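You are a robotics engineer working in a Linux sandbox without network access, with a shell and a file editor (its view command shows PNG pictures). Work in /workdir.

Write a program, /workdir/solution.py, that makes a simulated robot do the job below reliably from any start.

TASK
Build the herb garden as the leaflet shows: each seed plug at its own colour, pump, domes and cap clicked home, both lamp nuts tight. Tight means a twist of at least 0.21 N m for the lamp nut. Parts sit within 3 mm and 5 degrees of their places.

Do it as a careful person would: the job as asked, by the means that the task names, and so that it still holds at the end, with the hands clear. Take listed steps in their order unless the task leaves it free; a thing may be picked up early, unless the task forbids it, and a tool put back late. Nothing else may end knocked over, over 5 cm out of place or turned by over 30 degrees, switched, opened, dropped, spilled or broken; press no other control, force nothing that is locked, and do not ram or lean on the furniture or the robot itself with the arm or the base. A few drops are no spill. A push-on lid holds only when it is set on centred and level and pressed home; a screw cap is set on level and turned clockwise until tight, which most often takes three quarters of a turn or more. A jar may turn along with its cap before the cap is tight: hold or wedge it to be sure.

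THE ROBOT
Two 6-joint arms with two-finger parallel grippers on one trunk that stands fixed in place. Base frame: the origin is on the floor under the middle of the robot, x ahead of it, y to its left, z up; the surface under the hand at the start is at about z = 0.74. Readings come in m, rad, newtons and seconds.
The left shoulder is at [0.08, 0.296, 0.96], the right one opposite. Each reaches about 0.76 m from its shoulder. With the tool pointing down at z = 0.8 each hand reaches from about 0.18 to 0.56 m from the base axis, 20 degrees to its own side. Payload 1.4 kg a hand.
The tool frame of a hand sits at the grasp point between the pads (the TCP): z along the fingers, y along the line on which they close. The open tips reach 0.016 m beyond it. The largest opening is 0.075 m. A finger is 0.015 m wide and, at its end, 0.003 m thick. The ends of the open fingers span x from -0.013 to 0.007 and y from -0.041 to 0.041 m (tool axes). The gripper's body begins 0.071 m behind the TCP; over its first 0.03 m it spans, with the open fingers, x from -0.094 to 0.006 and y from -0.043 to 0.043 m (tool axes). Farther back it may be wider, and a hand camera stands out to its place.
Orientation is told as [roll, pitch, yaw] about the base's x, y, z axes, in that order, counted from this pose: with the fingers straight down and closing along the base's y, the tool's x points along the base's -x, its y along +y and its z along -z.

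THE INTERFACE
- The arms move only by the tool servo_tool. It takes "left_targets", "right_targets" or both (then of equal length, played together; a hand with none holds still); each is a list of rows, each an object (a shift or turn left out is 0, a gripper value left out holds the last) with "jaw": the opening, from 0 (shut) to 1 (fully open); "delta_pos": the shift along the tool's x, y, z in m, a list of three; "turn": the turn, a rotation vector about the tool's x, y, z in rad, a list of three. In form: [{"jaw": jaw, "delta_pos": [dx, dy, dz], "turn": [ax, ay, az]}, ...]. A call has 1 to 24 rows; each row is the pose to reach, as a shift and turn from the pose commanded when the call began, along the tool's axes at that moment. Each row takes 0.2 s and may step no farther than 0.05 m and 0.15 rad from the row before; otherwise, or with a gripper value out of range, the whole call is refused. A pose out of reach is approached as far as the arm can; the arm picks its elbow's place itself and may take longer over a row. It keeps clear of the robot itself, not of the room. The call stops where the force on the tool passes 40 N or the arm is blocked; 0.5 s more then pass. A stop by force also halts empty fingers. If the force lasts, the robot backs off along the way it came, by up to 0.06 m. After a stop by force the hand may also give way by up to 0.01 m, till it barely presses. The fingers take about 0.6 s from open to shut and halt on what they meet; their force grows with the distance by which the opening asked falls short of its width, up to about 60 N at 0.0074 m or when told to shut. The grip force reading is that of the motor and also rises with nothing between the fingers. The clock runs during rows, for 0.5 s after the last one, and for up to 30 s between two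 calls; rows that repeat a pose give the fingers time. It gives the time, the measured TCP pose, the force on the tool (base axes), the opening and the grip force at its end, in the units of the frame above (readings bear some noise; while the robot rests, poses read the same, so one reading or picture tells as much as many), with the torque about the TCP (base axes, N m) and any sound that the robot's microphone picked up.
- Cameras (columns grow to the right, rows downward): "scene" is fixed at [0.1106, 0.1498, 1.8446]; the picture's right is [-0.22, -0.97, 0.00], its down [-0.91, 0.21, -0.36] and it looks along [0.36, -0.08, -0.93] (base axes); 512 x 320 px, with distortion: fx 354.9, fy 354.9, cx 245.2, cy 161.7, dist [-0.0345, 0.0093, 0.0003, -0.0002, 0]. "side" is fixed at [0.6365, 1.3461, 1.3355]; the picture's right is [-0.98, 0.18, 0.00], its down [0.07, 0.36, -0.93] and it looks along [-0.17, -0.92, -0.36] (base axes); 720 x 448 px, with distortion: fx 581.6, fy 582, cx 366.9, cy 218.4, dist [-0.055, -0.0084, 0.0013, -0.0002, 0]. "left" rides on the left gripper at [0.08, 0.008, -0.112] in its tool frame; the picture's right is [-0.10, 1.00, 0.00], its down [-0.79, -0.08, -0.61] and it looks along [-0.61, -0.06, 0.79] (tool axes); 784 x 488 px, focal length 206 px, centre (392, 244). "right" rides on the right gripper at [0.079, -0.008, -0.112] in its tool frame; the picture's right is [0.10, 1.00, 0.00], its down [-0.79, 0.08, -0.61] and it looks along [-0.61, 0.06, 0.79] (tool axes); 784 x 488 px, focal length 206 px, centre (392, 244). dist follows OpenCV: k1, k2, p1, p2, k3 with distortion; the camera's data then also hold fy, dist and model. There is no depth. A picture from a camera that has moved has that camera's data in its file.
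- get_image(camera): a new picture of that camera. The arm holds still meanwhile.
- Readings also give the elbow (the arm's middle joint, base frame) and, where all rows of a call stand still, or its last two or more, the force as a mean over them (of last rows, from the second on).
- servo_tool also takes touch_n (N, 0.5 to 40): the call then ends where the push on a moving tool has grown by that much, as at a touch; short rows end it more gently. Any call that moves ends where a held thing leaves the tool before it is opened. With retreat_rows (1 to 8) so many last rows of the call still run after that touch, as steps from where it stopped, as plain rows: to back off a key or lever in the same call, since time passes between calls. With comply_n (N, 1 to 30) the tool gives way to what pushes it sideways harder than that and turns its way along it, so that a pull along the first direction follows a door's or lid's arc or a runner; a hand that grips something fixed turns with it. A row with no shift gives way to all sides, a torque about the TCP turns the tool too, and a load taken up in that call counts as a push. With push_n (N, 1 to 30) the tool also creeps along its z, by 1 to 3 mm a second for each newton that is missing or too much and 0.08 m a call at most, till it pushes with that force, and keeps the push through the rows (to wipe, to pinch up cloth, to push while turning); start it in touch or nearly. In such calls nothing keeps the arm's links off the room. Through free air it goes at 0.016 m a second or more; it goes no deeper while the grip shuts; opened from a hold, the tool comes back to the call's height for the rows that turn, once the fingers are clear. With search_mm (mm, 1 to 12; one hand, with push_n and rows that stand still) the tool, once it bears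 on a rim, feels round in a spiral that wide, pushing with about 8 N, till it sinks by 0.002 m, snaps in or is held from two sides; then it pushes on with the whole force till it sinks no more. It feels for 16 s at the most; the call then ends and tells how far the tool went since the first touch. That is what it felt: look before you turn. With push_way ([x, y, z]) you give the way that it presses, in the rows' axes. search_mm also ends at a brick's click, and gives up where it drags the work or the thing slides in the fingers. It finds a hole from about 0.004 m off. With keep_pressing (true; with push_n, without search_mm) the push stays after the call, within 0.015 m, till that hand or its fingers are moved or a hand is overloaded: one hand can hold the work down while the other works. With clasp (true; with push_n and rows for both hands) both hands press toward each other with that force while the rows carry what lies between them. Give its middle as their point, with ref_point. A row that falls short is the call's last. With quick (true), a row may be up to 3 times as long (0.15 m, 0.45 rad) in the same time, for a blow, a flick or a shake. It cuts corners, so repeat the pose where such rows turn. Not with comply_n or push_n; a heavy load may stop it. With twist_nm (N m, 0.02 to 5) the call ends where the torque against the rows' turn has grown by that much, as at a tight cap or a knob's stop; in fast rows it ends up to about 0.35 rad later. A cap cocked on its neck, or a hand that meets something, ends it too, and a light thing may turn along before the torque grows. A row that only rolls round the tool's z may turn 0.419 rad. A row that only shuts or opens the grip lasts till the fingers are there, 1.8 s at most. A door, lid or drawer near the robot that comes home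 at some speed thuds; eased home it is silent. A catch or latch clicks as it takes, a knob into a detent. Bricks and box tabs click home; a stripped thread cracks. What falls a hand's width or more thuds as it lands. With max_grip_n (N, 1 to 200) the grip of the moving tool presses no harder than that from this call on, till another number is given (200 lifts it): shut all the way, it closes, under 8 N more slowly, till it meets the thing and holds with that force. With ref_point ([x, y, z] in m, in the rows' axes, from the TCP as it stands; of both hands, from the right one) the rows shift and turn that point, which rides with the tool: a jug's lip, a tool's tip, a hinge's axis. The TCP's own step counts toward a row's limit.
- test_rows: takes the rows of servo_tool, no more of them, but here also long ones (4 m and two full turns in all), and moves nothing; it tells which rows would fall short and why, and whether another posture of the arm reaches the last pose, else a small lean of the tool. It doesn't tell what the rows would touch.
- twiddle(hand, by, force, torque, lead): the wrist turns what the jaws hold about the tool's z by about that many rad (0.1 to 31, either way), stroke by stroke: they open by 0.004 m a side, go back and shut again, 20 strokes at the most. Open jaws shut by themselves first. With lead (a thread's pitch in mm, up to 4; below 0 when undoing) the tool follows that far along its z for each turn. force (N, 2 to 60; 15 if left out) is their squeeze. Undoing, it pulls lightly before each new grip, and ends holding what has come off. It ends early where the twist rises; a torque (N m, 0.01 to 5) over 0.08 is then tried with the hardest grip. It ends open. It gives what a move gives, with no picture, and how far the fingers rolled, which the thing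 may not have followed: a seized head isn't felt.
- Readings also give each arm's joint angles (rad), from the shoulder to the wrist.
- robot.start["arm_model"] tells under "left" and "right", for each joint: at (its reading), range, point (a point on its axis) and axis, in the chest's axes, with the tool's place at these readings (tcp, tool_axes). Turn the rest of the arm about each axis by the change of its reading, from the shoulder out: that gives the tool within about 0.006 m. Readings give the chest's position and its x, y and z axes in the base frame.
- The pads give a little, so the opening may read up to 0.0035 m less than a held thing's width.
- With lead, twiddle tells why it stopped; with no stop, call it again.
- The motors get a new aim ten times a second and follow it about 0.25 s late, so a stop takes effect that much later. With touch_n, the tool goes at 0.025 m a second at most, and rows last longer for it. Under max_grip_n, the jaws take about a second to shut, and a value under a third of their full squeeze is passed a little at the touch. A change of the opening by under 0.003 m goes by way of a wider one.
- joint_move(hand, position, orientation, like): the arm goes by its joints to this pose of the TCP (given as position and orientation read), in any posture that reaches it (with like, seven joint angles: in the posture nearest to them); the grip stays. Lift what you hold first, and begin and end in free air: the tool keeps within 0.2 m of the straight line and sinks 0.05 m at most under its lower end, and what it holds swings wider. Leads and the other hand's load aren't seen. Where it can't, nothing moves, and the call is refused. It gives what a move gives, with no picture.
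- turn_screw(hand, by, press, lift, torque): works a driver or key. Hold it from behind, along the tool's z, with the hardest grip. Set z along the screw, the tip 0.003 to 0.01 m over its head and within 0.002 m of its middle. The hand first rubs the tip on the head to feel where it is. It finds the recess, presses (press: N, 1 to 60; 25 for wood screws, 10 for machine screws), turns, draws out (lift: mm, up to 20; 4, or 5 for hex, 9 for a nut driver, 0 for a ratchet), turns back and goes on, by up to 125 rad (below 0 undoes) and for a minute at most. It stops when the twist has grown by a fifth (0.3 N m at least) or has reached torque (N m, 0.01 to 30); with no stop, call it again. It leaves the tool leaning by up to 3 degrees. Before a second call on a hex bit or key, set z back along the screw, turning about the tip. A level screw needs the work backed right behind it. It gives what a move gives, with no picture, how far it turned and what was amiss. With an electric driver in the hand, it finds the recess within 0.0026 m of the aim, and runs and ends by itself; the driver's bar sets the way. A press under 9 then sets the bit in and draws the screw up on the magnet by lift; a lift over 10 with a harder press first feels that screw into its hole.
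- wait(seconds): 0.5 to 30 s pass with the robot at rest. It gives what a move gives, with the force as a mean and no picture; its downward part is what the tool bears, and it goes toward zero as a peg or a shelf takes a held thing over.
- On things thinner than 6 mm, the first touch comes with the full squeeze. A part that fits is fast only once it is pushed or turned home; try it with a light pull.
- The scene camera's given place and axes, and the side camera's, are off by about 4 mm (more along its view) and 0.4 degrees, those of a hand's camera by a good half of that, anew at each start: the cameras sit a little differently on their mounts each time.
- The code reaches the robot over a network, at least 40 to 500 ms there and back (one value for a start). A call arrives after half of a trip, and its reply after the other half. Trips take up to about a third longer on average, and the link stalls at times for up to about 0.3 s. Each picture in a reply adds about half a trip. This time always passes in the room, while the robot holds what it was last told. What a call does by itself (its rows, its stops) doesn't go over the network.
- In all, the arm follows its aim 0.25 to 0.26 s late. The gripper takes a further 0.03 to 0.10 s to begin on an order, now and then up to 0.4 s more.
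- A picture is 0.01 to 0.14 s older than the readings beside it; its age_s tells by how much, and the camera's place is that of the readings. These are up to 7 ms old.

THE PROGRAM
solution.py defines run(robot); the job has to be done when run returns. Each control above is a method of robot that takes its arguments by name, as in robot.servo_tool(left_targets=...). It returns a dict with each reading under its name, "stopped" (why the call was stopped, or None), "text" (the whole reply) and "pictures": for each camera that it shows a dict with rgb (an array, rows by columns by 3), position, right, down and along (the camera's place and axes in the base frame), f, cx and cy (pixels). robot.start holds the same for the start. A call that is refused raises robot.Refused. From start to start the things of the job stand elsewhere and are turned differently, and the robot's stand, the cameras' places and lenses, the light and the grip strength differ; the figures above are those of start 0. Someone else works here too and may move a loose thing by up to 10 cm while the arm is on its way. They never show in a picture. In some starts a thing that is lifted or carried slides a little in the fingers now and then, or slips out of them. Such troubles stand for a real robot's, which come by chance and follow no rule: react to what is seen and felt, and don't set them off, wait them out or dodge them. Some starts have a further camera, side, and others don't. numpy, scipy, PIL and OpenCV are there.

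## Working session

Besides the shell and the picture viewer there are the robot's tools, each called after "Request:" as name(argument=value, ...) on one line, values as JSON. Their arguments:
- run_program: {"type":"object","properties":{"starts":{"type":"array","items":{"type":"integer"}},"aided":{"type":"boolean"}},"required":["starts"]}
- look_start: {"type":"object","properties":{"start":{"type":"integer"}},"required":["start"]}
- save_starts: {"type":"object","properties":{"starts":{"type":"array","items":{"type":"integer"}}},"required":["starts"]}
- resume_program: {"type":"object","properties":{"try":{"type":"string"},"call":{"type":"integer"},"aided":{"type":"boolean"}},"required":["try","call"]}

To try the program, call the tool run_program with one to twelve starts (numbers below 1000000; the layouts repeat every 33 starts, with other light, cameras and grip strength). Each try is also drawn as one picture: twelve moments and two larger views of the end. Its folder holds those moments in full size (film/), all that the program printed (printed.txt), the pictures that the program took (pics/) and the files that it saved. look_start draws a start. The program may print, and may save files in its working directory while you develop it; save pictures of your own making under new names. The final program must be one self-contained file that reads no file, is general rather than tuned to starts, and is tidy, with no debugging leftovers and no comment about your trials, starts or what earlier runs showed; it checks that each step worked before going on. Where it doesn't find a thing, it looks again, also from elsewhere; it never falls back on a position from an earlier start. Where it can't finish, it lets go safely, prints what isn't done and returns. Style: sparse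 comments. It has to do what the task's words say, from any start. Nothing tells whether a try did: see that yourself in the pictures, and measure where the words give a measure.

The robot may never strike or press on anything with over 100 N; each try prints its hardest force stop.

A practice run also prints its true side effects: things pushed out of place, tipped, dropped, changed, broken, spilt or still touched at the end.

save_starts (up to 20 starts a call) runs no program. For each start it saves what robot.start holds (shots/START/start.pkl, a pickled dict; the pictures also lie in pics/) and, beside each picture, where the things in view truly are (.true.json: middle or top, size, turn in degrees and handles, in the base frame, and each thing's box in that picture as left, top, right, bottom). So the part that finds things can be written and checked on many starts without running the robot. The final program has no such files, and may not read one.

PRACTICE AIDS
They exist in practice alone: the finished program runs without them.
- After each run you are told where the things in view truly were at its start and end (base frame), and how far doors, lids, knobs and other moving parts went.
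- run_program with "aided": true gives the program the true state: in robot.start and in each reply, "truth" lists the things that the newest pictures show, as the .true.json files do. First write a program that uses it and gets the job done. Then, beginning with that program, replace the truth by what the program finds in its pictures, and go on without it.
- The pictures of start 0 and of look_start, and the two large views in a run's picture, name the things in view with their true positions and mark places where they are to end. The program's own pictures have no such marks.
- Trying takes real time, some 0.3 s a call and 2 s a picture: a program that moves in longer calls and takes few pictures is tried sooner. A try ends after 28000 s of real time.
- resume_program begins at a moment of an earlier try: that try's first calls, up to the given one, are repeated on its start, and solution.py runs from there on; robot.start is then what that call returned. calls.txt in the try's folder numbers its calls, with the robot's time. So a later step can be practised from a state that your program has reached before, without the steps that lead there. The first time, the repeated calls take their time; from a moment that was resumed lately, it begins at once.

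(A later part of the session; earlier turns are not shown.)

Request:
run_program(starts=[351,352,353,354,355,356,357,358,359,360,361,391])

```text
start 351: the program ran to its end; ended at 624 s after 265 calls; force stops 0; side effects: none; picture: runs/045_start351/film.png
truly, at the start (base frame, m): garden tank middle [0.538, -0.018, 0.775], turned -100.0 degrees; pod deck middle [0.436, 0.262, 0.751], turned 0.0 degrees; pod basket middle [0.293, 0.404, 0.764], turned -65.0 degrees; basil seed plug middle [0.303, -0.333, 0.77], turned 102.0 degrees; pod basket middle [0.568, 0.461, 0.764], turned 97.0 degrees; thyme seed plug middle [0.633, -0.319, 0.77], turned 98.0 degrees; pod basket middle [0.451, 0.432, 0.764], turned 58.0 degrees; dill seed plug middle [0.6, -0.207, 0.752], turned -145.0 degrees; pod basket middle [0.638, 0.274, 0.764], turned 111.0 degrees; chive seed plug middle [0.315, -0.284, 0.776], turned 32.0 degrees; lamp bar middle [0.315, -0.028, 0.748], turned -90.0 degrees; lamp post middle [0.415, -0.484, 0.835], turned -82.0 degrees; lamp post middle [0.498, -0.472, 0.835], turned -82.0 degrees; water pump middle [0.405, 0.167, 0.758], turned -113.0 degrees; pod dome middle [0.314, -0.46, 0.758], turned -158.0 degrees; pod dome middle [0.364, -0.392, 0.758], turned -52.0 degrees
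truly, at the end (base frame, m): garden tank middle [0.538, -0.018, 0.775], turned -100.0 degrees; pod deck middle [0.436, 0.262, 0.751], turned 0.0 degrees; pod basket middle [0.293, 0.404, 0.764], turned -65.0 degrees; basil seed plug middle [0.303, -0.333, 0.77], turned 102.0 degrees; pod basket middle [0.568, 0.461, 0.764], turned 97.0 degrees; thyme seed plug middle [0.633, -0.319, 0.77], turned 98.0 degrees; pod basket middle [0.451, 0.432, 0.764], turned 58.0 degrees; dill seed plug middle [0.6, -0.207, 0.752], turned -145.0 degrees; pod basket middle [0.638, 0.274, 0.764], turned 111.0 degrees; chive seed plug middle [0.315, -0.284, 0.776], turned 32.0 degrees; lamp bar middle [0.315, -0.028, 0.748], turned -90.0 degrees; lamp post middle [0.415, -0.484, 0.835], turned -82.0 degrees; lamp post middle [0.498, -0.472, 0.835], turned -82.0 degrees; water pump middle [0.315, 0.094, 0.774], turned -149.0 degrees; pod dome middle [0.314, -0.46, 0.758], turned -158.0 degrees; pod dome middle [0.364, -0.392, 0.758], turned -52.0 degrees
Stopped: there is no place to set the nut down. Not done: tank within reach, pump, deck, basil basket, thyme basket, dill basket, chive basket, basil plug, thyme plug, dill plug, chive plug, basil dome, thyme dome, dill dome, chive dome, cap, post 1, post 2, lamp bar, nut 1, nut 2, nuts tight

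start 352: the program ran to its end; ended at 1439 s after 874 calls; force stops 0; side effects: none; picture: runs/045_start352/film.png
truly, at the start (base frame, m): garden tank middle [0.585, -0.045, 0.775], turned 89.0 degrees; pod deck middle [0.431, 0.259, 0.751], turned -1.0 degrees; pod basket middle [0.556, 0.424, 0.764], turned 4.0 degrees; basil seed plug middle [0.395, -0.156, 0.77], turned -27.0 degrees; pod basket middle [0.269, 0.437, 0.764], turned 165.0 degrees; thyme seed plug middle [0.48, -0.325, 0.776], turned -90.0 degrees; pod basket middle [0.463, 0.147, 0.764], turned 138.0 degrees; dill seed plug middle [0.405, -0.26, 0.77], turned 54.0 degrees; pod basket middle [0.429, 0.411, 0.764], turned 56.0 degrees; chive seed plug middle [0.258, -0.312, 0.77], turned 77.0 degrees; lamp bar middle [0.297, -0.088, 0.748], turned -89.0 degrees; lamp post middle [0.507, -0.534, 0.835], turned -59.0 degrees; lamp post middle [0.579, -0.49, 0.835], turned -59.0 degrees; water pump middle [0.475, 0.042, 0.758], turned -64.0 degrees; pod dome middle [0.308, -0.478, 0.758], turned 1.0 degrees; pod dome middle [0.403, -0.433, 0.758], turned -162.0 degrees
truly, at the end (base frame, m): garden tank middle [0.424, -0.012, 0.775], turned 89.0 degrees; pod deck middle [0.423, -0.013, 0.813], turned 89.0 degrees; pod basket middle [0.423, 0.045, 0.795], turned -40.0 degrees; basil seed plug middle [0.42, -0.131, 0.805], turned -15.0 degrees; pod basket middle [0.425, 0.106, 0.795], turned 60.0 degrees; thyme seed plug middle [0.421, -0.072, 0.805], turned -60.0 degrees; pod basket middle [0.421, -0.131, 0.795], turned 105.0 degrees; dill seed plug middle [0.423, 0.045, 0.805], turned 93.0 degrees; pod basket middle [0.421, -0.071, 0.795], turned -15.0 degrees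; chive seed plug middle [0.426, 0.105, 0.805], turned 48.0 degrees; lamp bar middle [0.423, -0.012, 0.938], turned -91.0 degrees; lamp post middle [0.426, 0.154, 0.868], turned 87.0 degrees; lamp post middle [0.422, -0.178, 0.868], turned -3.0 degrees; water pump middle [0.424, -0.012, 0.766], turned -91.0 degrees; pod dome middle [0.425, 0.106, 0.829], turned 79.0 degrees; pod dome middle [0.421, -0.071, 0.829], turned -112.0 degrees

start 353: the program ran to its end; ended at 1555 s after 800 calls; force stops 0; side effects: none; picture: runs/045_start353/film.png
truly, at the start (base frame, m): garden tank middle [0.527, -0.023, 0.775], turned -88.0 degrees; pod deck middle [0.44, 0.303, 0.751], turned -171.0 degrees; pod basket middle [0.492, 0.495, 0.764], turned 57.0 degrees; basil seed plug middle [0.389, -0.189, 0.77], turned 176.0 degrees; pod basket middle [0.394, 0.452, 0.764], turned 87.0 degrees; thyme seed plug middle [0.461, -0.27, 0.776], turned -93.0 degrees; pod basket middle [0.634, 0.425, 0.764], turned 142.0 degrees; dill seed plug middle [0.683, -0.215, 0.77], turned -53.0 degrees; pod basket middle [0.637, 0.155, 0.764], turned 141.0 degrees; chive seed plug middle [0.341, -0.263, 0.776], turned -93.0 degrees; lamp bar middle [0.304, -0.029, 0.748], turned -91.0 degrees; lamp post middle [0.526, -0.433, 0.835], turned -95.0 degrees; lamp post middle [0.61, -0.44, 0.835], turned -95.0 degrees; water pump middle [0.391, 0.142, 0.758], turned 153.0 degrees; pod dome middle [0.434, -0.432, 0.758], turned 4.0 degrees; pod dome middle [0.385, -0.344, 0.758], turned -87.0 degrees
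truly, at the end (base frame, m): garden tank middle [0.427, 0.003, 0.775], turned -90.0 degrees; pod deck middle [0.426, 0.003, 0.813], turned -90.0 degrees; pod basket middle [0.426, -0.116, 0.795], turned -10.0 degrees; basil seed plug middle [0.424, 0.121, 0.805], turned -128.0 degrees; pod basket middle [0.425, 0.061, 0.795], turned 25.0 degrees; thyme seed plug middle [0.424, 0.061, 0.805], turned -54.0 degrees; pod basket middle [0.425, -0.056, 0.795], turned 96.0 degrees; dill seed plug middle [0.426, -0.055, 0.805], turned -21.0 degrees; pod basket middle [0.425, 0.121, 0.795], turned 115.0 degrees; chive seed plug middle [0.426, -0.116, 0.805], turned -83.0 degrees; lamp bar middle [0.425, 0.003, 0.938], turned -90.0 degrees; lamp post middle [0.426, 0.169, 0.867], turned -3.0 degrees; lamp post middle [0.428, -0.163, 0.868], turned -92.0 degrees; water pump middle [0.427, 0.003, 0.766], turned -90.0 degrees; pod dome middle [0.426, -0.116, 0.829], turned 84.0 degrees; pod dome middle [0.425, 0.121, 0.829], turned 31.0 degrees

start 354: the program ran to its end; ended at 1375 s after 895 calls; force stops 0; side effects: none; picture: runs/045_start354/film.png
truly, at the start (base frame, m): garden tank middle [0.593, 0.089, 0.775], turned -92.0 degrees; pod deck middle [0.488, 0.353, 0.751], turned 4.0 degrees; pod basket middle [0.317, 0.475, 0.764], turned -99.0 degrees; basil seed plug middle [0.454, -0.092, 0.77], turned 151.0 degrees; pod basket middle [0.551, 0.508, 0.764], turned -44.0 degrees; thyme seed plug middle [0.507, -0.141, 0.77], turned 167.0 degrees; pod basket middle [0.448, 0.469, 0.764], turned 131.0 degrees; dill seed plug middle [0.695, -0.196, 0.77], turned 84.0 degrees; pod basket middle [0.452, 0.578, 0.764], turned -39.0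 degrees; chive seed plug middle [0.397, -0.173, 0.776], turned -92.0 degrees; lamp bar middle [0.337, 0.06, 0.748], turned 87.0 degrees; lamp post middle [0.528, -0.358, 0.835], turned -104.0 degrees; lamp post middle [0.609, -0.379, 0.835], turned -104.0 degrees; water pump middle [0.433, 0.215, 0.758], turned -126.0 degrees; pod dome middle [0.384, -0.323, 0.758], turned -169.0 degrees; pod dome middle [0.457, -0.253, 0.758], turned -84.0 degrees
truly, at the end (base frame, m): garden tank middle [0.458, 0.04, 0.775], turned -92.0 degrees; pod deck middle [0.457, 0.041, 0.813], turned -92.0 degrees; pod basket middle [0.461, 0.099, 0.795], turned -158.0 degrees; basil seed plug middle [0.46, 0.158, 0.805], turned -161.0 degrees; pod basket middle [0.455, -0.017, 0.795], turned -102.0 degrees; thyme seed plug middle [0.461, 0.1, 0.805], turned -157.0 degrees; pod basket middle [0.461, 0.159, 0.795], turned 51.0 degrees; dill seed plug middle [0.454, -0.018, 0.805], turned 107.0 degrees; pod basket middle [0.452, -0.077, 0.795], turned -120.0 degrees; chive seed plug middle [0.452, -0.078, 0.805], turned -137.0 degrees; lamp bar middle [0.459, 0.041, 0.938], turned 87.0 degrees; lamp post middle [0.465, 0.206, 0.867], turned -4.0 degrees; lamp post middle [0.452, -0.126, 0.868], turned -95.0 degrees; water pump middle [0.458, 0.04, 0.766], turned -92.0 degrees; pod dome middle [0.455, -0.017, 0.829], turned -132.0 degrees; pod dome middle [0.461, 0.159, 0.829], turned -7.0 degrees

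start 355: the program ran to its end; ended at 1452 s after 848 calls; force stops 0; side effects: none; picture: runs/045_start355/film.png
truly, at the start (base frame, m): garden tank middle [0.594, -0.048, 0.775], turned -92.0 degrees; pod deck middle [0.748, 0.304, 0.751], turned 2.0 degrees; pod basket middle [0.562, 0.302, 0.764], turned 177.0 degrees; basil seed plug middle [0.357, -0.247, 0.77], turned 15.0 degrees; pod basket middle [0.574, 0.411, 0.764], turned 51.0 degrees; thyme seed plug middle [0.53, -0.325, 0.776], turned -90.0 degrees; pod basket middle [0.414, 0.238, 0.764], turned -17.0 degrees; dill seed plug middle [0.511, -0.267, 0.77], turned -55.0 degrees; pod basket middle [0.468, 0.36, 0.764], turned -2.0 degrees; chive seed plug middle [0.309, -0.315, 0.77], turned 75.0 degrees; lamp bar middle [0.342, -0.029, 0.748], turned -93.0 degrees; lamp post middle [0.515, -0.515, 0.835], turned -79.0 degrees; lamp post middle [0.598, -0.5, 0.835], turned -79.0 degrees; water pump middle [0.455, 0.033, 0.758], turned 83.0 degrees; pod dome middle [0.39, -0.433, 0.758], turned 150.0 degrees; pod dome middle [0.484, -0.406, 0.758], turned -36.0 degrees
truly, at the end (base frame, m): garden tank middle [0.458, 0.019, 0.775], turned -93.0 degrees; pod deck middle [0.457, 0.02, 0.813], turned -93.0 degrees; pod basket middle [0.46, 0.079, 0.795], turned 142.0 degrees; basil seed plug middle [0.464, 0.138, 0.805], turned 51.0 degrees; pod basket middle [0.45, -0.098, 0.795], turned -13.0 degrees; thyme seed plug middle [0.46, 0.079, 0.805], turned -43.0 degrees; pod basket middle [0.463, 0.138, 0.795], turned -53.0 degrees; dill seed plug middle [0.452, -0.039, 0.805], turned -16.0 degrees; pod basket middle [0.453, -0.039, 0.795], turned -49.0 degrees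; chive seed plug middle [0.45, -0.099, 0.805], turned 101.0 degrees; lamp bar middle [0.457, 0.019, 0.938], turned -93.0 degrees; lamp post middle [0.449, -0.147, 0.868], turned -96.0 degrees; lamp post middle [0.467, 0.185, 0.868], turned -6.0 degrees; water pump middle [0.458, 0.019, 0.766], turned 87.0 degrees; pod dome middle [0.453, -0.039, 0.829], turned -153.0 degrees; pod dome middle [0.46, 0.079, 0.829], turned 101.0 degrees

start 356: the program ran to its end; ended at 1210 s after 773 calls; force stops 0; side effects: none; picture: runs/045_start356/film.png
truly, at the start (base frame, m): garden tank middle [0.526, -0.044, 0.775], turned -90.0 degrees; pod deck middle [0.494, 0.32, 0.751], turned 1.0 degrees; pod basket middle [0.352, 0.507, 0.764], turned -54.0 degrees; basil seed plug middle [0.406, -0.294, 0.776], turned -91.0 degrees; pod basket middle [0.495, 0.194, 0.764], turned -91.0 degrees; thyme seed plug middle [0.466, -0.295, 0.776], turned -91.0 degrees; pod basket middle [0.635, 0.139, 0.764], turned -85.0 degrees; dill seed plug middle [0.628, -0.259, 0.77], turned 176.0 degrees; pod basket middle [0.59, 0.499, 0.764], turned 73.0 degrees; chive seed plug middle [0.407, -0.211, 0.77], turned -16.0 degrees; lamp bar middle [0.285, -0.035, 0.748], turned -90.0 degrees; lamp post middle [0.497, -0.453, 0.835], turned -95.0 degrees; lamp post middle [0.58, -0.46, 0.835], turned -95.0 degrees; water pump middle [0.382, 0.196, 0.758], turned -116.0 degrees; pod dome middle [0.397, -0.425, 0.758], turned 45.0 degrees; pod dome middle [0.472, -0.382, 0.758], turned -71.0 degrees
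truly, at the end (base frame, m): garden tank middle [0.422, -0.008, 0.775], turned -88.0 degrees; pod deck middle [0.421, -0.008, 0.813], turned -88.0 degrees; pod basket middle [0.422, -0.067, 0.795], turned -118.0 degrees; basil seed plug middle [0.416, 0.11, 0.805], turned -40.0 degrees; pod basket middle [0.416, 0.11, 0.795], turned -112.0 degrees; thyme seed plug middle [0.417, 0.049, 0.805], turned -46.0 degrees; pod basket middle [0.418, 0.049, 0.795], turned -105.0 degrees; dill seed plug middle [0.422, -0.067, 0.805], turned -153.0 degrees; pod basket middle [0.425, -0.125, 0.795], turned 2.0 degrees; chive seed plug middle [0.424, -0.125, 0.805], turned -5.0 degrees; lamp bar middle [0.421, -0.008, 0.938], turned -88.0 degrees; lamp post middle [0.415, 0.158, 0.868], turned -1.0 degrees; lamp post middle [0.427, -0.174, 0.867], turned -91.0 degrees; water pump middle [0.422, -0.008, 0.766], turned -87.0 degrees; pod dome middle [0.422, -0.067, 0.829], turned 138.0 degrees; pod dome middle [0.416, 0.11, 0.829], turned -19.0 degrees

start 357: the program ran to its end; ended at 496 s after 313 calls; force stops 0; side effects: none; picture: runs/045_start357/film.png
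truly, at the start (base frame, m): garden tank middle [0.635, -0.079, 0.775], turned 86.0 degrees; pod deck middle [0.546, 0.243, 0.751], turned 3.0 degrees; pod basket middle [0.388, 0.375, 0.764], turned -113.0 degrees; basil seed plug middle [0.427, -0.171, 0.77], turned -63.0 degrees; pod basket middle [0.465, 0.124, 0.764], turned 1.0 degrees; thyme seed plug middle [0.53, -0.325, 0.776], turned -90.0 degrees; pod basket middle [0.313, 0.376, 0.764], turned 105.0 degrees; dill seed plug middle [0.649, -0.323, 0.776], turned 73.0 degrees; pod basket middle [0.526, 0.415, 0.764], turned 25.0 degrees; chive seed plug middle [0.41, -0.222, 0.77], turned -35.0 degrees; lamp bar middle [0.34, -0.099, 0.748], turned -90.0 degrees; lamp post middle [0.503, -0.509, 0.835], turned -83.0 degrees; lamp post middle [0.587, -0.499, 0.835], turned -83.0 degrees; water pump middle [0.456, 0.028, 0.758], turned -126.0 degrees; pod dome middle [0.422, -0.463, 0.758], turned 88.0 degrees; pod dome middle [0.375, -0.393, 0.758], turned -179.0 degrees
truly, at the end (base frame, m): garden tank middle [0.635, -0.079, 0.775], turned 86.0 degrees; pod deck middle [0.546, 0.243, 0.751], turned 3.0 degrees; pod basket middle [0.388, 0.375, 0.764], turned -113.0 degrees; basil seed plug middle [0.337, -0.141, 0.786], turned -52.0 degrees; pod basket middle [0.338, 0.153, 0.764], turned -10.0 degrees; thyme seed plug middle [0.53, -0.325, 0.776], turned -90.0 degrees; pod basket middle [0.313, 0.376, 0.764], turned 105.0 degrees; dill seed plug middle [0.649, -0.323, 0.776], turned 73.0 degrees; pod basket middle [0.526, 0.415, 0.764], turned 25.0 degrees; chive seed plug middle [0.342, -0.221, 0.786], turned -34.0 degrees; lamp bar middle [0.34, -0.099, 0.748], turned -90.0 degrees; lamp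 post middle [0.503, -0.509, 0.835], turned -83.0 degrees; lamp post middle [0.587, -0.499, 0.835], turned -83.0 degrees; water pump middle [0.341, 0.022, 0.774], turned -150.0 degrees; pod dome middle [0.422, -0.463, 0.758], turned 88.0 degrees; pod dome middle [0.375, -0.393, 0.758], turned -179.0 degrees
Stopped: there is no place to set the nut down. Not done: tank within reach, pump, deck, basil basket, thyme basket, dill basket, chive basket, basil plug, thyme plug, dill plug, chive plug, basil dome, thyme dome, dill dome, chive dome, cap, post 1, post 2, lamp bar, nut 1, nut 2, nuts tight

start 358: the program ran to its end; ended at 1492 s after 952 calls; force stops 0; side effects: none; picture: runs/045_start358/film.png
truly, at the start (base frame, m): garden tank middle [0.552, 0.078, 0.775], turned -94.0 degrees; pod deck middle [0.501, 0.355, 0.751], turned 2.0 degrees; pod basket middle [0.352, 0.514, 0.764], turned -117.0 degrees; basil seed plug middle [0.537, -0.156, 0.776], turned -90.0 degrees; pod basket middle [0.446, 0.549, 0.764], turned -11.0 degrees; thyme seed plug middle [0.597, -0.156, 0.776], turned -90.0 degrees; pod basket middle [0.614, 0.49, 0.764], turned -157.0 degrees; dill seed plug middle [0.638, -0.25, 0.77], turned 22.0 degrees; pod basket middle [0.519, 0.611, 0.764], turned -35.0 degrees; chive seed plug middle [0.373, -0.212, 0.77], turned -1.0 degrees; lamp bar middle [0.353, 0.097, 0.748], turned -90.0 degrees; lamp post middle [0.456, -0.352, 0.835], turned -76.0 degrees; lamp post middle [0.538, -0.331, 0.835], turned -76.0 degrees; water pump middle [0.428, 0.201, 0.758], turned 60.0 degrees; pod dome middle [0.37, -0.307, 0.758], turned 132.0 degrees; pod dome middle [0.467, -0.232, 0.758], turned -65.0 degrees
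truly, at the end (base frame, m): garden tank middle [0.477, 0.062, 0.775], turned -90.0 degrees; pod deck middle [0.476, 0.061, 0.813], turned -90.0 degrees; pod basket middle [0.477, 0.12, 0.795], turned -180.0 degrees; basil seed plug middle [0.477, 0.179, 0.805], turned -60.0 degrees; pod basket middle [0.476, 0.004, 0.795], turned -81.0 degrees; thyme seed plug middle [0.476, 0.12, 0.805], turned -58.0 degrees; pod basket middle [0.477, 0.179, 0.795], turned 154.0 degrees; dill seed plug middle [0.475, 0.003, 0.805], turned 62.0 degrees; pod basket middle [0.475, -0.057, 0.795], turned -108.0 degrees; chive seed plug middle [0.475, -0.057, 0.805], turned 21.0 degrees; lamp bar middle [0.476, 0.063, 0.938], turned -91.0 degrees; lamp post middle [0.475, -0.104, 0.868], turned -93.0 degrees; lamp post middle [0.478, 0.227, 0.868], turned -3.0 degrees; water pump middle [0.477, 0.062, 0.766], turned -91.0 degrees; pod dome middle [0.476, 0.004, 0.829], turned -177.0 degrees; pod dome middle [0.477, 0.179, 0.829], turned -35.0 degrees

start 359: the program ran to its end; ended at 1530 s after 753 calls; force stops 0; side effects: none; picture: runs/045_start359/film.png
truly, at the start (base frame, m): garden tank middle [0.513, 0.014, 0.775], turned -91.0 degrees; pod deck middle [0.508, 0.351, 0.751], turned -21.0 degrees; pod basket middle [0.298, 0.534, 0.764], turned -165.0 degrees; basil seed plug middle [0.42, -0.225, 0.776], turned -90.0 degrees; pod basket middle [0.466, 0.563, 0.764], turned 65.0 degrees; thyme seed plug middle [0.48, -0.225, 0.776], turned -90.0 degrees; pod basket middle [0.592, 0.542, 0.764], turned 140.0 degrees; dill seed plug middle [0.54, -0.225, 0.776], turned -90.0 degrees; pod basket middle [0.632, 0.068, 0.764], turned -152.0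 degrees; chive seed plug middle [0.26, -0.251, 0.77], turned -29.0 degrees; lamp bar middle [0.287, 0.044, 0.748], turned -91.0 degrees; lamp post middle [0.535, -0.423, 0.835], turned -64.0 degrees; lamp post middle [0.611, -0.385, 0.835], turned -64.0 degrees; water pump middle [0.36, 0.182, 0.758], turned -107.0 degrees; pod dome middle [0.306, -0.343, 0.758], turned -85.0 degrees; pod dome middle [0.375, -0.305, 0.758], turned 54.0 degrees
truly, at the end (base frame, m): garden tank middle [0.419, 0.001, 0.775], turned -90.0 degrees; pod deck middle [0.418, 0.001, 0.813], turned -90.0 degrees; pod basket middle [0.417, 0.059, 0.795], turned 99.0 degrees; basil seed plug middle [0.416, 0.119, 0.805], turned -49.0 degrees; pod basket middle [0.417, -0.057, 0.795], turned -11.0 degrees; thyme seed plug middle [0.416, 0.059, 0.805], turned -51.0 degrees; pod basket middle [0.417, -0.118, 0.795], turned 62.0 degrees; dill seed plug middle [0.418, -0.056, 0.805], turned -71.0 degrees; pod basket middle [0.416, 0.119, 0.795], turned -152.0 degrees; chive seed plug middle [0.417, -0.117, 0.805], turned -20.0 degrees; lamp bar middle [0.418, 0.002, 0.938], turned -90.0 degrees; lamp post middle [0.419, -0.165, 0.867], turned -93.0 degrees; lamp post middle [0.418, 0.167, 0.867], turned -3.0 degrees; water pump middle [0.419, 0.001, 0.766], turned -89.0 degrees; pod dome middle [0.417, -0.118, 0.829], turned 5.0 degrees; pod dome middle [0.416, 0.119, 0.829], turned 175.0 degrees

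start 360: the program ran to its end; ended at 1212 s after 780 calls; force stops 0; side effects: none; picture: runs/045_start360/film.png
truly, at the start (base frame, m): garden tank middle [0.506, 0.0, 0.775], turned -91.0 degrees; pod deck middle [0.46, 0.259, 0.751], turned 2.0 degrees; pod basket middle [0.528, 0.511, 0.764], turned -69.0 degrees; basil seed plug middle [0.443, -0.234, 0.77], turned -28.0 degrees; pod basket middle [0.639, 0.051, 0.764], turned -50.0 degrees; thyme seed plug middle [0.495, -0.277, 0.776], turned -91.0 degrees; pod basket middle [0.341, 0.36, 0.764], turned 156.0 degrees; dill seed plug middle [0.555, -0.277, 0.776], turned -91.0 degrees; pod basket middle [0.633, 0.384, 0.764], turned -10.0 degrees; chive seed plug middle [0.265, -0.277, 0.77], turned -69.0 degrees; lamp bar middle [0.305, -0.002, 0.748], turned -88.0 degrees; lamp post middle [0.509, -0.461, 0.835], turned -75.0 degrees; lamp post middle [0.59, -0.439, 0.835], turned -75.0 degrees; water pump middle [0.377, 0.144, 0.758], turned -176.0 degrees; pod dome middle [0.4, -0.489, 0.758], turned 18.0 degrees; pod dome middle [0.316, -0.344, 0.758], turned 76.0 degrees
truly, at the end (base frame, m): garden tank middle [0.435, 0.005, 0.775], turned -90.0 degrees; pod deck middle [0.434, 0.004, 0.813], turned -90.0 degrees; pod basket middle [0.434, -0.114, 0.795], turned -141.0 degrees; basil seed plug middle [0.432, 0.122, 0.805], turned 1.0 degrees; pod basket middle [0.432, 0.122, 0.795], turned -36.0 degrees; thyme seed plug middle [0.432, 0.061, 0.805], turned -50.0 degrees; pod basket middle [0.433, 0.061, 0.795], turned 102.0 degrees; dill seed plug middle [0.433, -0.055, 0.805], turned -61.0 degrees; pod basket middle [0.434, -0.055, 0.795], turned -71.0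 degrees; chive seed plug middle [0.433, -0.115, 0.805], turned -39.0 degrees; lamp bar middle [0.434, 0.005, 0.938], turned -90.0 degrees; lamp post middle [0.436, -0.16, 0.868], turned -92.0 degrees; lamp post middle [0.433, 0.171, 0.868], turned -1.0 degrees; water pump middle [0.435, 0.005, 0.766], turned -90.0 degrees; pod dome middle [0.434, -0.114, 0.829], turned 118.0 degrees; pod dome middle [0.432, 0.122, 0.829], turned 177.0 degrees

start 361: the program ran to its end; ended at 1522 s after 802 calls; force stops 0; side effects: none; picture: runs/045_start361/film.png
truly, at the start (base frame, m): garden tank middle [0.555, -0.053, 0.775], turned 95.0 degrees; pod deck middle [0.452, 0.217, 0.751], turned -2.0 degrees; pod basket middle [0.359, 0.33, 0.764], turned 128.0 degrees; basil seed plug middle [0.365, -0.247, 0.77], turned -73.0 degrees; pod basket middle [0.462, 0.415, 0.764], turned -77.0 degrees; thyme seed plug middle [0.497, -0.365, 0.77], turned 76.0 degrees; pod basket middle [0.288, 0.315, 0.764], turned -3.0 degrees; dill seed plug middle [0.54, -0.325, 0.776], turned -90.0 degrees; pod basket middle [0.6, 0.422, 0.764], turned -117.0 degrees; chive seed plug middle [0.259, -0.412, 0.77], turned -157.0 degrees; lamp bar middle [0.289, -0.07, 0.748], turned -90.0 degrees; lamp post middle [0.442, -0.508, 0.835], turned -81.0 degrees; lamp post middle [0.525, -0.496, 0.835], turned -81.0 degrees; water pump middle [0.367, 0.105, 0.758], turned -150.0 degrees; pod dome middle [0.342, -0.489, 0.758], turned 90.0 degrees; pod dome middle [0.374, -0.405, 0.758], turned -94.0 degrees
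truly, at the end (base frame, m): garden tank middle [0.416, -0.032, 0.775], turned 93.0 degrees; pod deck middle [0.415, -0.033, 0.813], turned 93.0 degrees; pod basket middle [0.418, -0.091, 0.795], turned 81.0 degrees; basil seed plug middle [0.42, -0.151, 0.805], turned -70.0 degrees; pod basket middle [0.412, 0.024, 0.795], turned -143.0 degrees; thyme seed plug middle [0.418, -0.091, 0.805], turned 108.0 degrees; pod basket middle [0.421, -0.15, 0.795], turned -129.0 degrees; dill seed plug middle [0.411, 0.024, 0.805], turned -57.0 degrees; pod basket middle [0.408, 0.084, 0.795], turned -178.0 degrees; chive seed plug middle [0.408, 0.084, 0.805], turned -26.0 degrees; lamp bar middle [0.417, -0.031, 0.938], turned -87.0 degrees; lamp post middle [0.425, -0.198, 0.867], turned -90.0 degrees; lamp post middle [0.407, 0.134, 0.867], turned 0.0 degrees; water pump middle [0.416, -0.032, 0.766], turned -86.0 degrees; pod dome middle [0.408, 0.084, 0.829], turned -167.0 degrees; pod dome middle [0.421, -0.15, 0.829], turned -60.0 degrees

start 391: the program ran to its end; ended at 1554 s after 1029 calls; force stops 0; side effects: none; picture: runs/045_start391/film.png
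truly, at the start (base frame, m): garden tank middle [0.552, 0.079, 0.775], turned -94.0 degrees; pod deck middle [0.501, 0.356, 0.751], turned 2.0 degrees; pod basket middle [0.352, 0.514, 0.764], turned -117.0 degrees; basil seed plug middle [0.537, -0.156, 0.776], turned -90.0 degrees; pod basket middle [0.445, 0.549, 0.764], turned -11.0 degrees; thyme seed plug middle [0.597, -0.156, 0.776], turned -90.0 degrees; pod basket middle [0.613, 0.49, 0.764], turned -157.0 degrees; dill seed plug middle [0.638, -0.25, 0.77], turned 22.0 degrees; pod basket middle [0.518, 0.611, 0.764], turned -35.0 degrees; chive seed plug middle [0.373, -0.211, 0.77], turned -1.0 degrees; lamp bar middle [0.353, 0.097, 0.748], turned -90.0 degrees; lamp post middle [0.456, -0.351, 0.835], turned -76.0 degrees; lamp post middle [0.538, -0.331, 0.835], turned -76.0 degrees; water pump middle [0.428, 0.201, 0.758], turned 60.0 degrees; pod dome middle [0.37, -0.307, 0.758], turned 132.0 degrees; pod dome middle [0.468, -0.232, 0.758], turned -65.0 degrees
truly, at the end (base frame, m): garden tank middle [0.479, 0.064, 0.775], turned -90.0 degrees; pod deck middle [0.478, 0.064, 0.813], turned -90.0 degrees; pod basket middle [0.478, 0.122, 0.795], turned -180.0 degrees; basil seed plug middle [0.479, 0.182, 0.805], turned 86.0 degrees; pod basket middle [0.478, 0.006, 0.795], turned -71.0 degrees; thyme seed plug middle [0.479, 0.121, 0.805], turned -59.0 degrees; pod basket middle [0.478, 0.182, 0.795], turned 155.0 degrees; dill seed plug middle [0.478, 0.006, 0.805], turned 63.0 degrees; pod basket middle [0.477, -0.054, 0.795], turned -103.0 degrees; chive seed plug middle [0.477, -0.054, 0.805], turned 20.0 degrees; lamp bar middle [0.478, 0.063, 0.938], turned -90.0 degrees; lamp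 post middle [0.479, -0.102, 0.868], turned -93.0 degrees; lamp post middle [0.48, 0.229, 0.868], turned -2.0 degrees; water pump middle [0.479, 0.064, 0.766], turned 90.0 degrees; pod dome middle [0.478, 0.006, 0.829], turned 142.0 degrees; pod dome middle [0.478, 0.182, 0.829], turned 6.0 degrees
```

```bash
cd /workdir && for r in 045_start351 045_start357; do echo == $r; grep -nE "MISHAP|found|reconsid|gone" runs/$r/dbg.txt | cut -c1-220 | head -30; tail -5 runs/$r/printed.txt; done
```

```text
== 045_start351
1:[23 26s] found deck [0.439 0.255 0.733] 0.68 1
2:[23 26s] found bar [ 0.316 -0.033  0.741] 0.77 2
3:[23 26s] found tank [ 0.54  -0.025  0.739] 0.66 0
5:[23 26s] found rack [ 0.454 -0.278  0.739] 1.00 1
6:[23 26s] found stand [ 0.453 -0.488  0.74 ] 0.62 0
7:[23 26s] found dome [ 0.473 -0.359  0.74 ] 0.90 0
8:[23 26s] found dome [ 0.361 -0.399  0.741] 0.89 0
9:[23 26s] found dome [ 0.606 -0.402  0.74 ] 0.87 0
10:[23 26s] found cap [0.393 0.036 0.74 ] 0.78 0
11:[23 26s] found dome [ 0.31  -0.467  0.741] 0.74 0
12:[23 26s] found nut [ 0.408 -0.121  0.741] 0.72 0
13:[23 26s] found pump [0.409 0.161 0.74 ] 0.70 0
14:[23 26s] found thyme [ 0.632 -0.33   0.74 ] 0.69 0
15:[23 26s] found nut [ 0.413 -0.048  0.74 ] 0.67 0
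16:[23 26s] found basket [0.457 0.426 0.74 ] 0.60 0
17:[23 26s] found chive [ 0.313 -0.29   0.747] 0.59 1
18:[23 26s] found basket [0.576 0.454 0.739] 0.58 0
19:[23 26s] found basket [0.644 0.266 0.739] 0.56 0
20:[23 26s] found basket [0.299 0.4   0.741] 0.50 0
21:[23 26s] found dill [ 0.597 -0.246  0.748] 0.63 86
22:[23 26s] found basil [ 0.301 -0.338  0.74 ] 0.63 1
62:[67 121s] MISHAP tank within reach the nut is not where it was seen
63:[91 155s] gone nut
64:[91 155s] found nut [0.457 0.044 0.74 ] 0.69 0
66:[94 164s] reconsidered nut was 0.62 [('0.72', [-0.0, 0.0, -1.0]), ('0.62', [-0.0, -0.0, 1.0]), ('0.63', [-0.0, -0.0, 1.0]), ('0.62', [-0.0, -0.0, 1.0]), ('0.68', [0.8, -0.4, -0.3]), ('0.66', [0.8, -0.5, -0.3])]
69:[94 164s] MISHAP tank within reach there is no place to set the nut down
73:[118 227s] MISHAP tank within reach there is no place to set the nut down
77:[142 288s] MISHAP tank within reach there is no place to set the nut down
81:[166 349s] MISHAP tank within reach there is no place to set the nut down
85:[190 410s] MISHAP tank within reach there is no place to set the nut down
Stopped: there is no place to set the nut down. Not done: tank within reach, pump, deck, basil basket, thyme basket, dill basket, chive basket, basil plug, thyme plug, dill plug, chive plug, basil dome, thyme dome, dill dome, chive dome, cap, post 1, post 2, lamp bar, nut 1, nut 2, nuts tight
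== 045_start357
1:[23 28s] found deck [0.542 0.237 0.733] 0.64 1
2:[23 28s] found bar [ 0.336 -0.102  0.741] 0.76 4
3:[23 28s] found tank [ 0.629 -0.085  0.739] 0.69 1
5:[23 28s] found rack [ 0.492 -0.331  0.74 ] 0.91 0
6:[23 28s] found stand [ 0.536 -0.512  0.74 ] 0.63 0
7:[23 28s] found dome [ 0.366 -0.397  0.741] 0.90 0
8:[23 28s] found dome [ 0.412 -0.468  0.741] 0.89 0
9:[23 28s] found cap [ 0.485 -0.067  0.741] 0.77 0
10:[23 28s] found nut [ 0.474 -0.157  0.741] 0.76 0
11:[23 28s] found nut [ 0.484 -0.228  0.741] 0.75 0
12:[23 28s] found pump [0.451 0.024 0.74 ] 0.68 0
13:[23 28s] found basket [0.461 0.12  0.741] 0.66 0
14:[23 28s] found chive [ 0.403 -0.226  0.741] 0.64 0
15:[23 28s] found basil [ 0.42  -0.176  0.741] 0.62 0
16:[23 28s] found dome [ 0.563 -0.413  0.74 ] 0.61 0
17:[23 28s] found dill [ 0.642 -0.33   0.746] 0.60 0
18:[23 28s] found thyme [ 0.522 -0.33   0.747] 0.60 0
19:[23 28s] found basket [0.525 0.411 0.74 ] 0.58 0
20:[23 28s] found basket [0.386 0.372 0.741] 0.57 0
21:[23 28s] found basket [0.312 0.373 0.741] 0.54 0
22:[23 28s] found dome [ 0.699 -0.341  0.739] 0.51 0
90:[100 173s] MISHAP tank within reach the nut is not where it was seen
92:[124 206s] gone nut
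93:[124 206s] found nut [ 0.378 -0.199  0.74 ] 0.76 0
95:[129 218s] reconsidered nut was 0.74 [('0.74', [0.0, 0.0, 1.0]), ('0.74', [0.0, 0.0, 1.0]), ('0.72', [0.0, 0.0, -1.0]), ('0.72', [0.0, 0.0, -1.0]), ('0.67', [0.9, 0.3, -0.4]), ('0.66', [-0.9, -0.2, 0.4])]
109:[142 240s] MISHAP tank within reach there is no place to set the nut down
114:[166 274s] MISHAP tank within reach there is no place to set the nut down
119:[190 310s] MISHAP tank within reach there is no place to set the nut down
124:[214 346s] MISHAP tank within reach there is no place to set the nut down
129:[238 382s] MISHAP tank within reach there is no place to set the nut down
Stopped: there is no place to set the nut down. Not done: tank within reach, pump, deck, basil basket, thyme basket, dill basket, chive basket, basil plug, thyme plug, dill plug, chive plug, basil dome, thyme dome, dill dome, chive dome, cap, post 1, post 2, lamp bar, nut 1, nut 2, nuts tight
```

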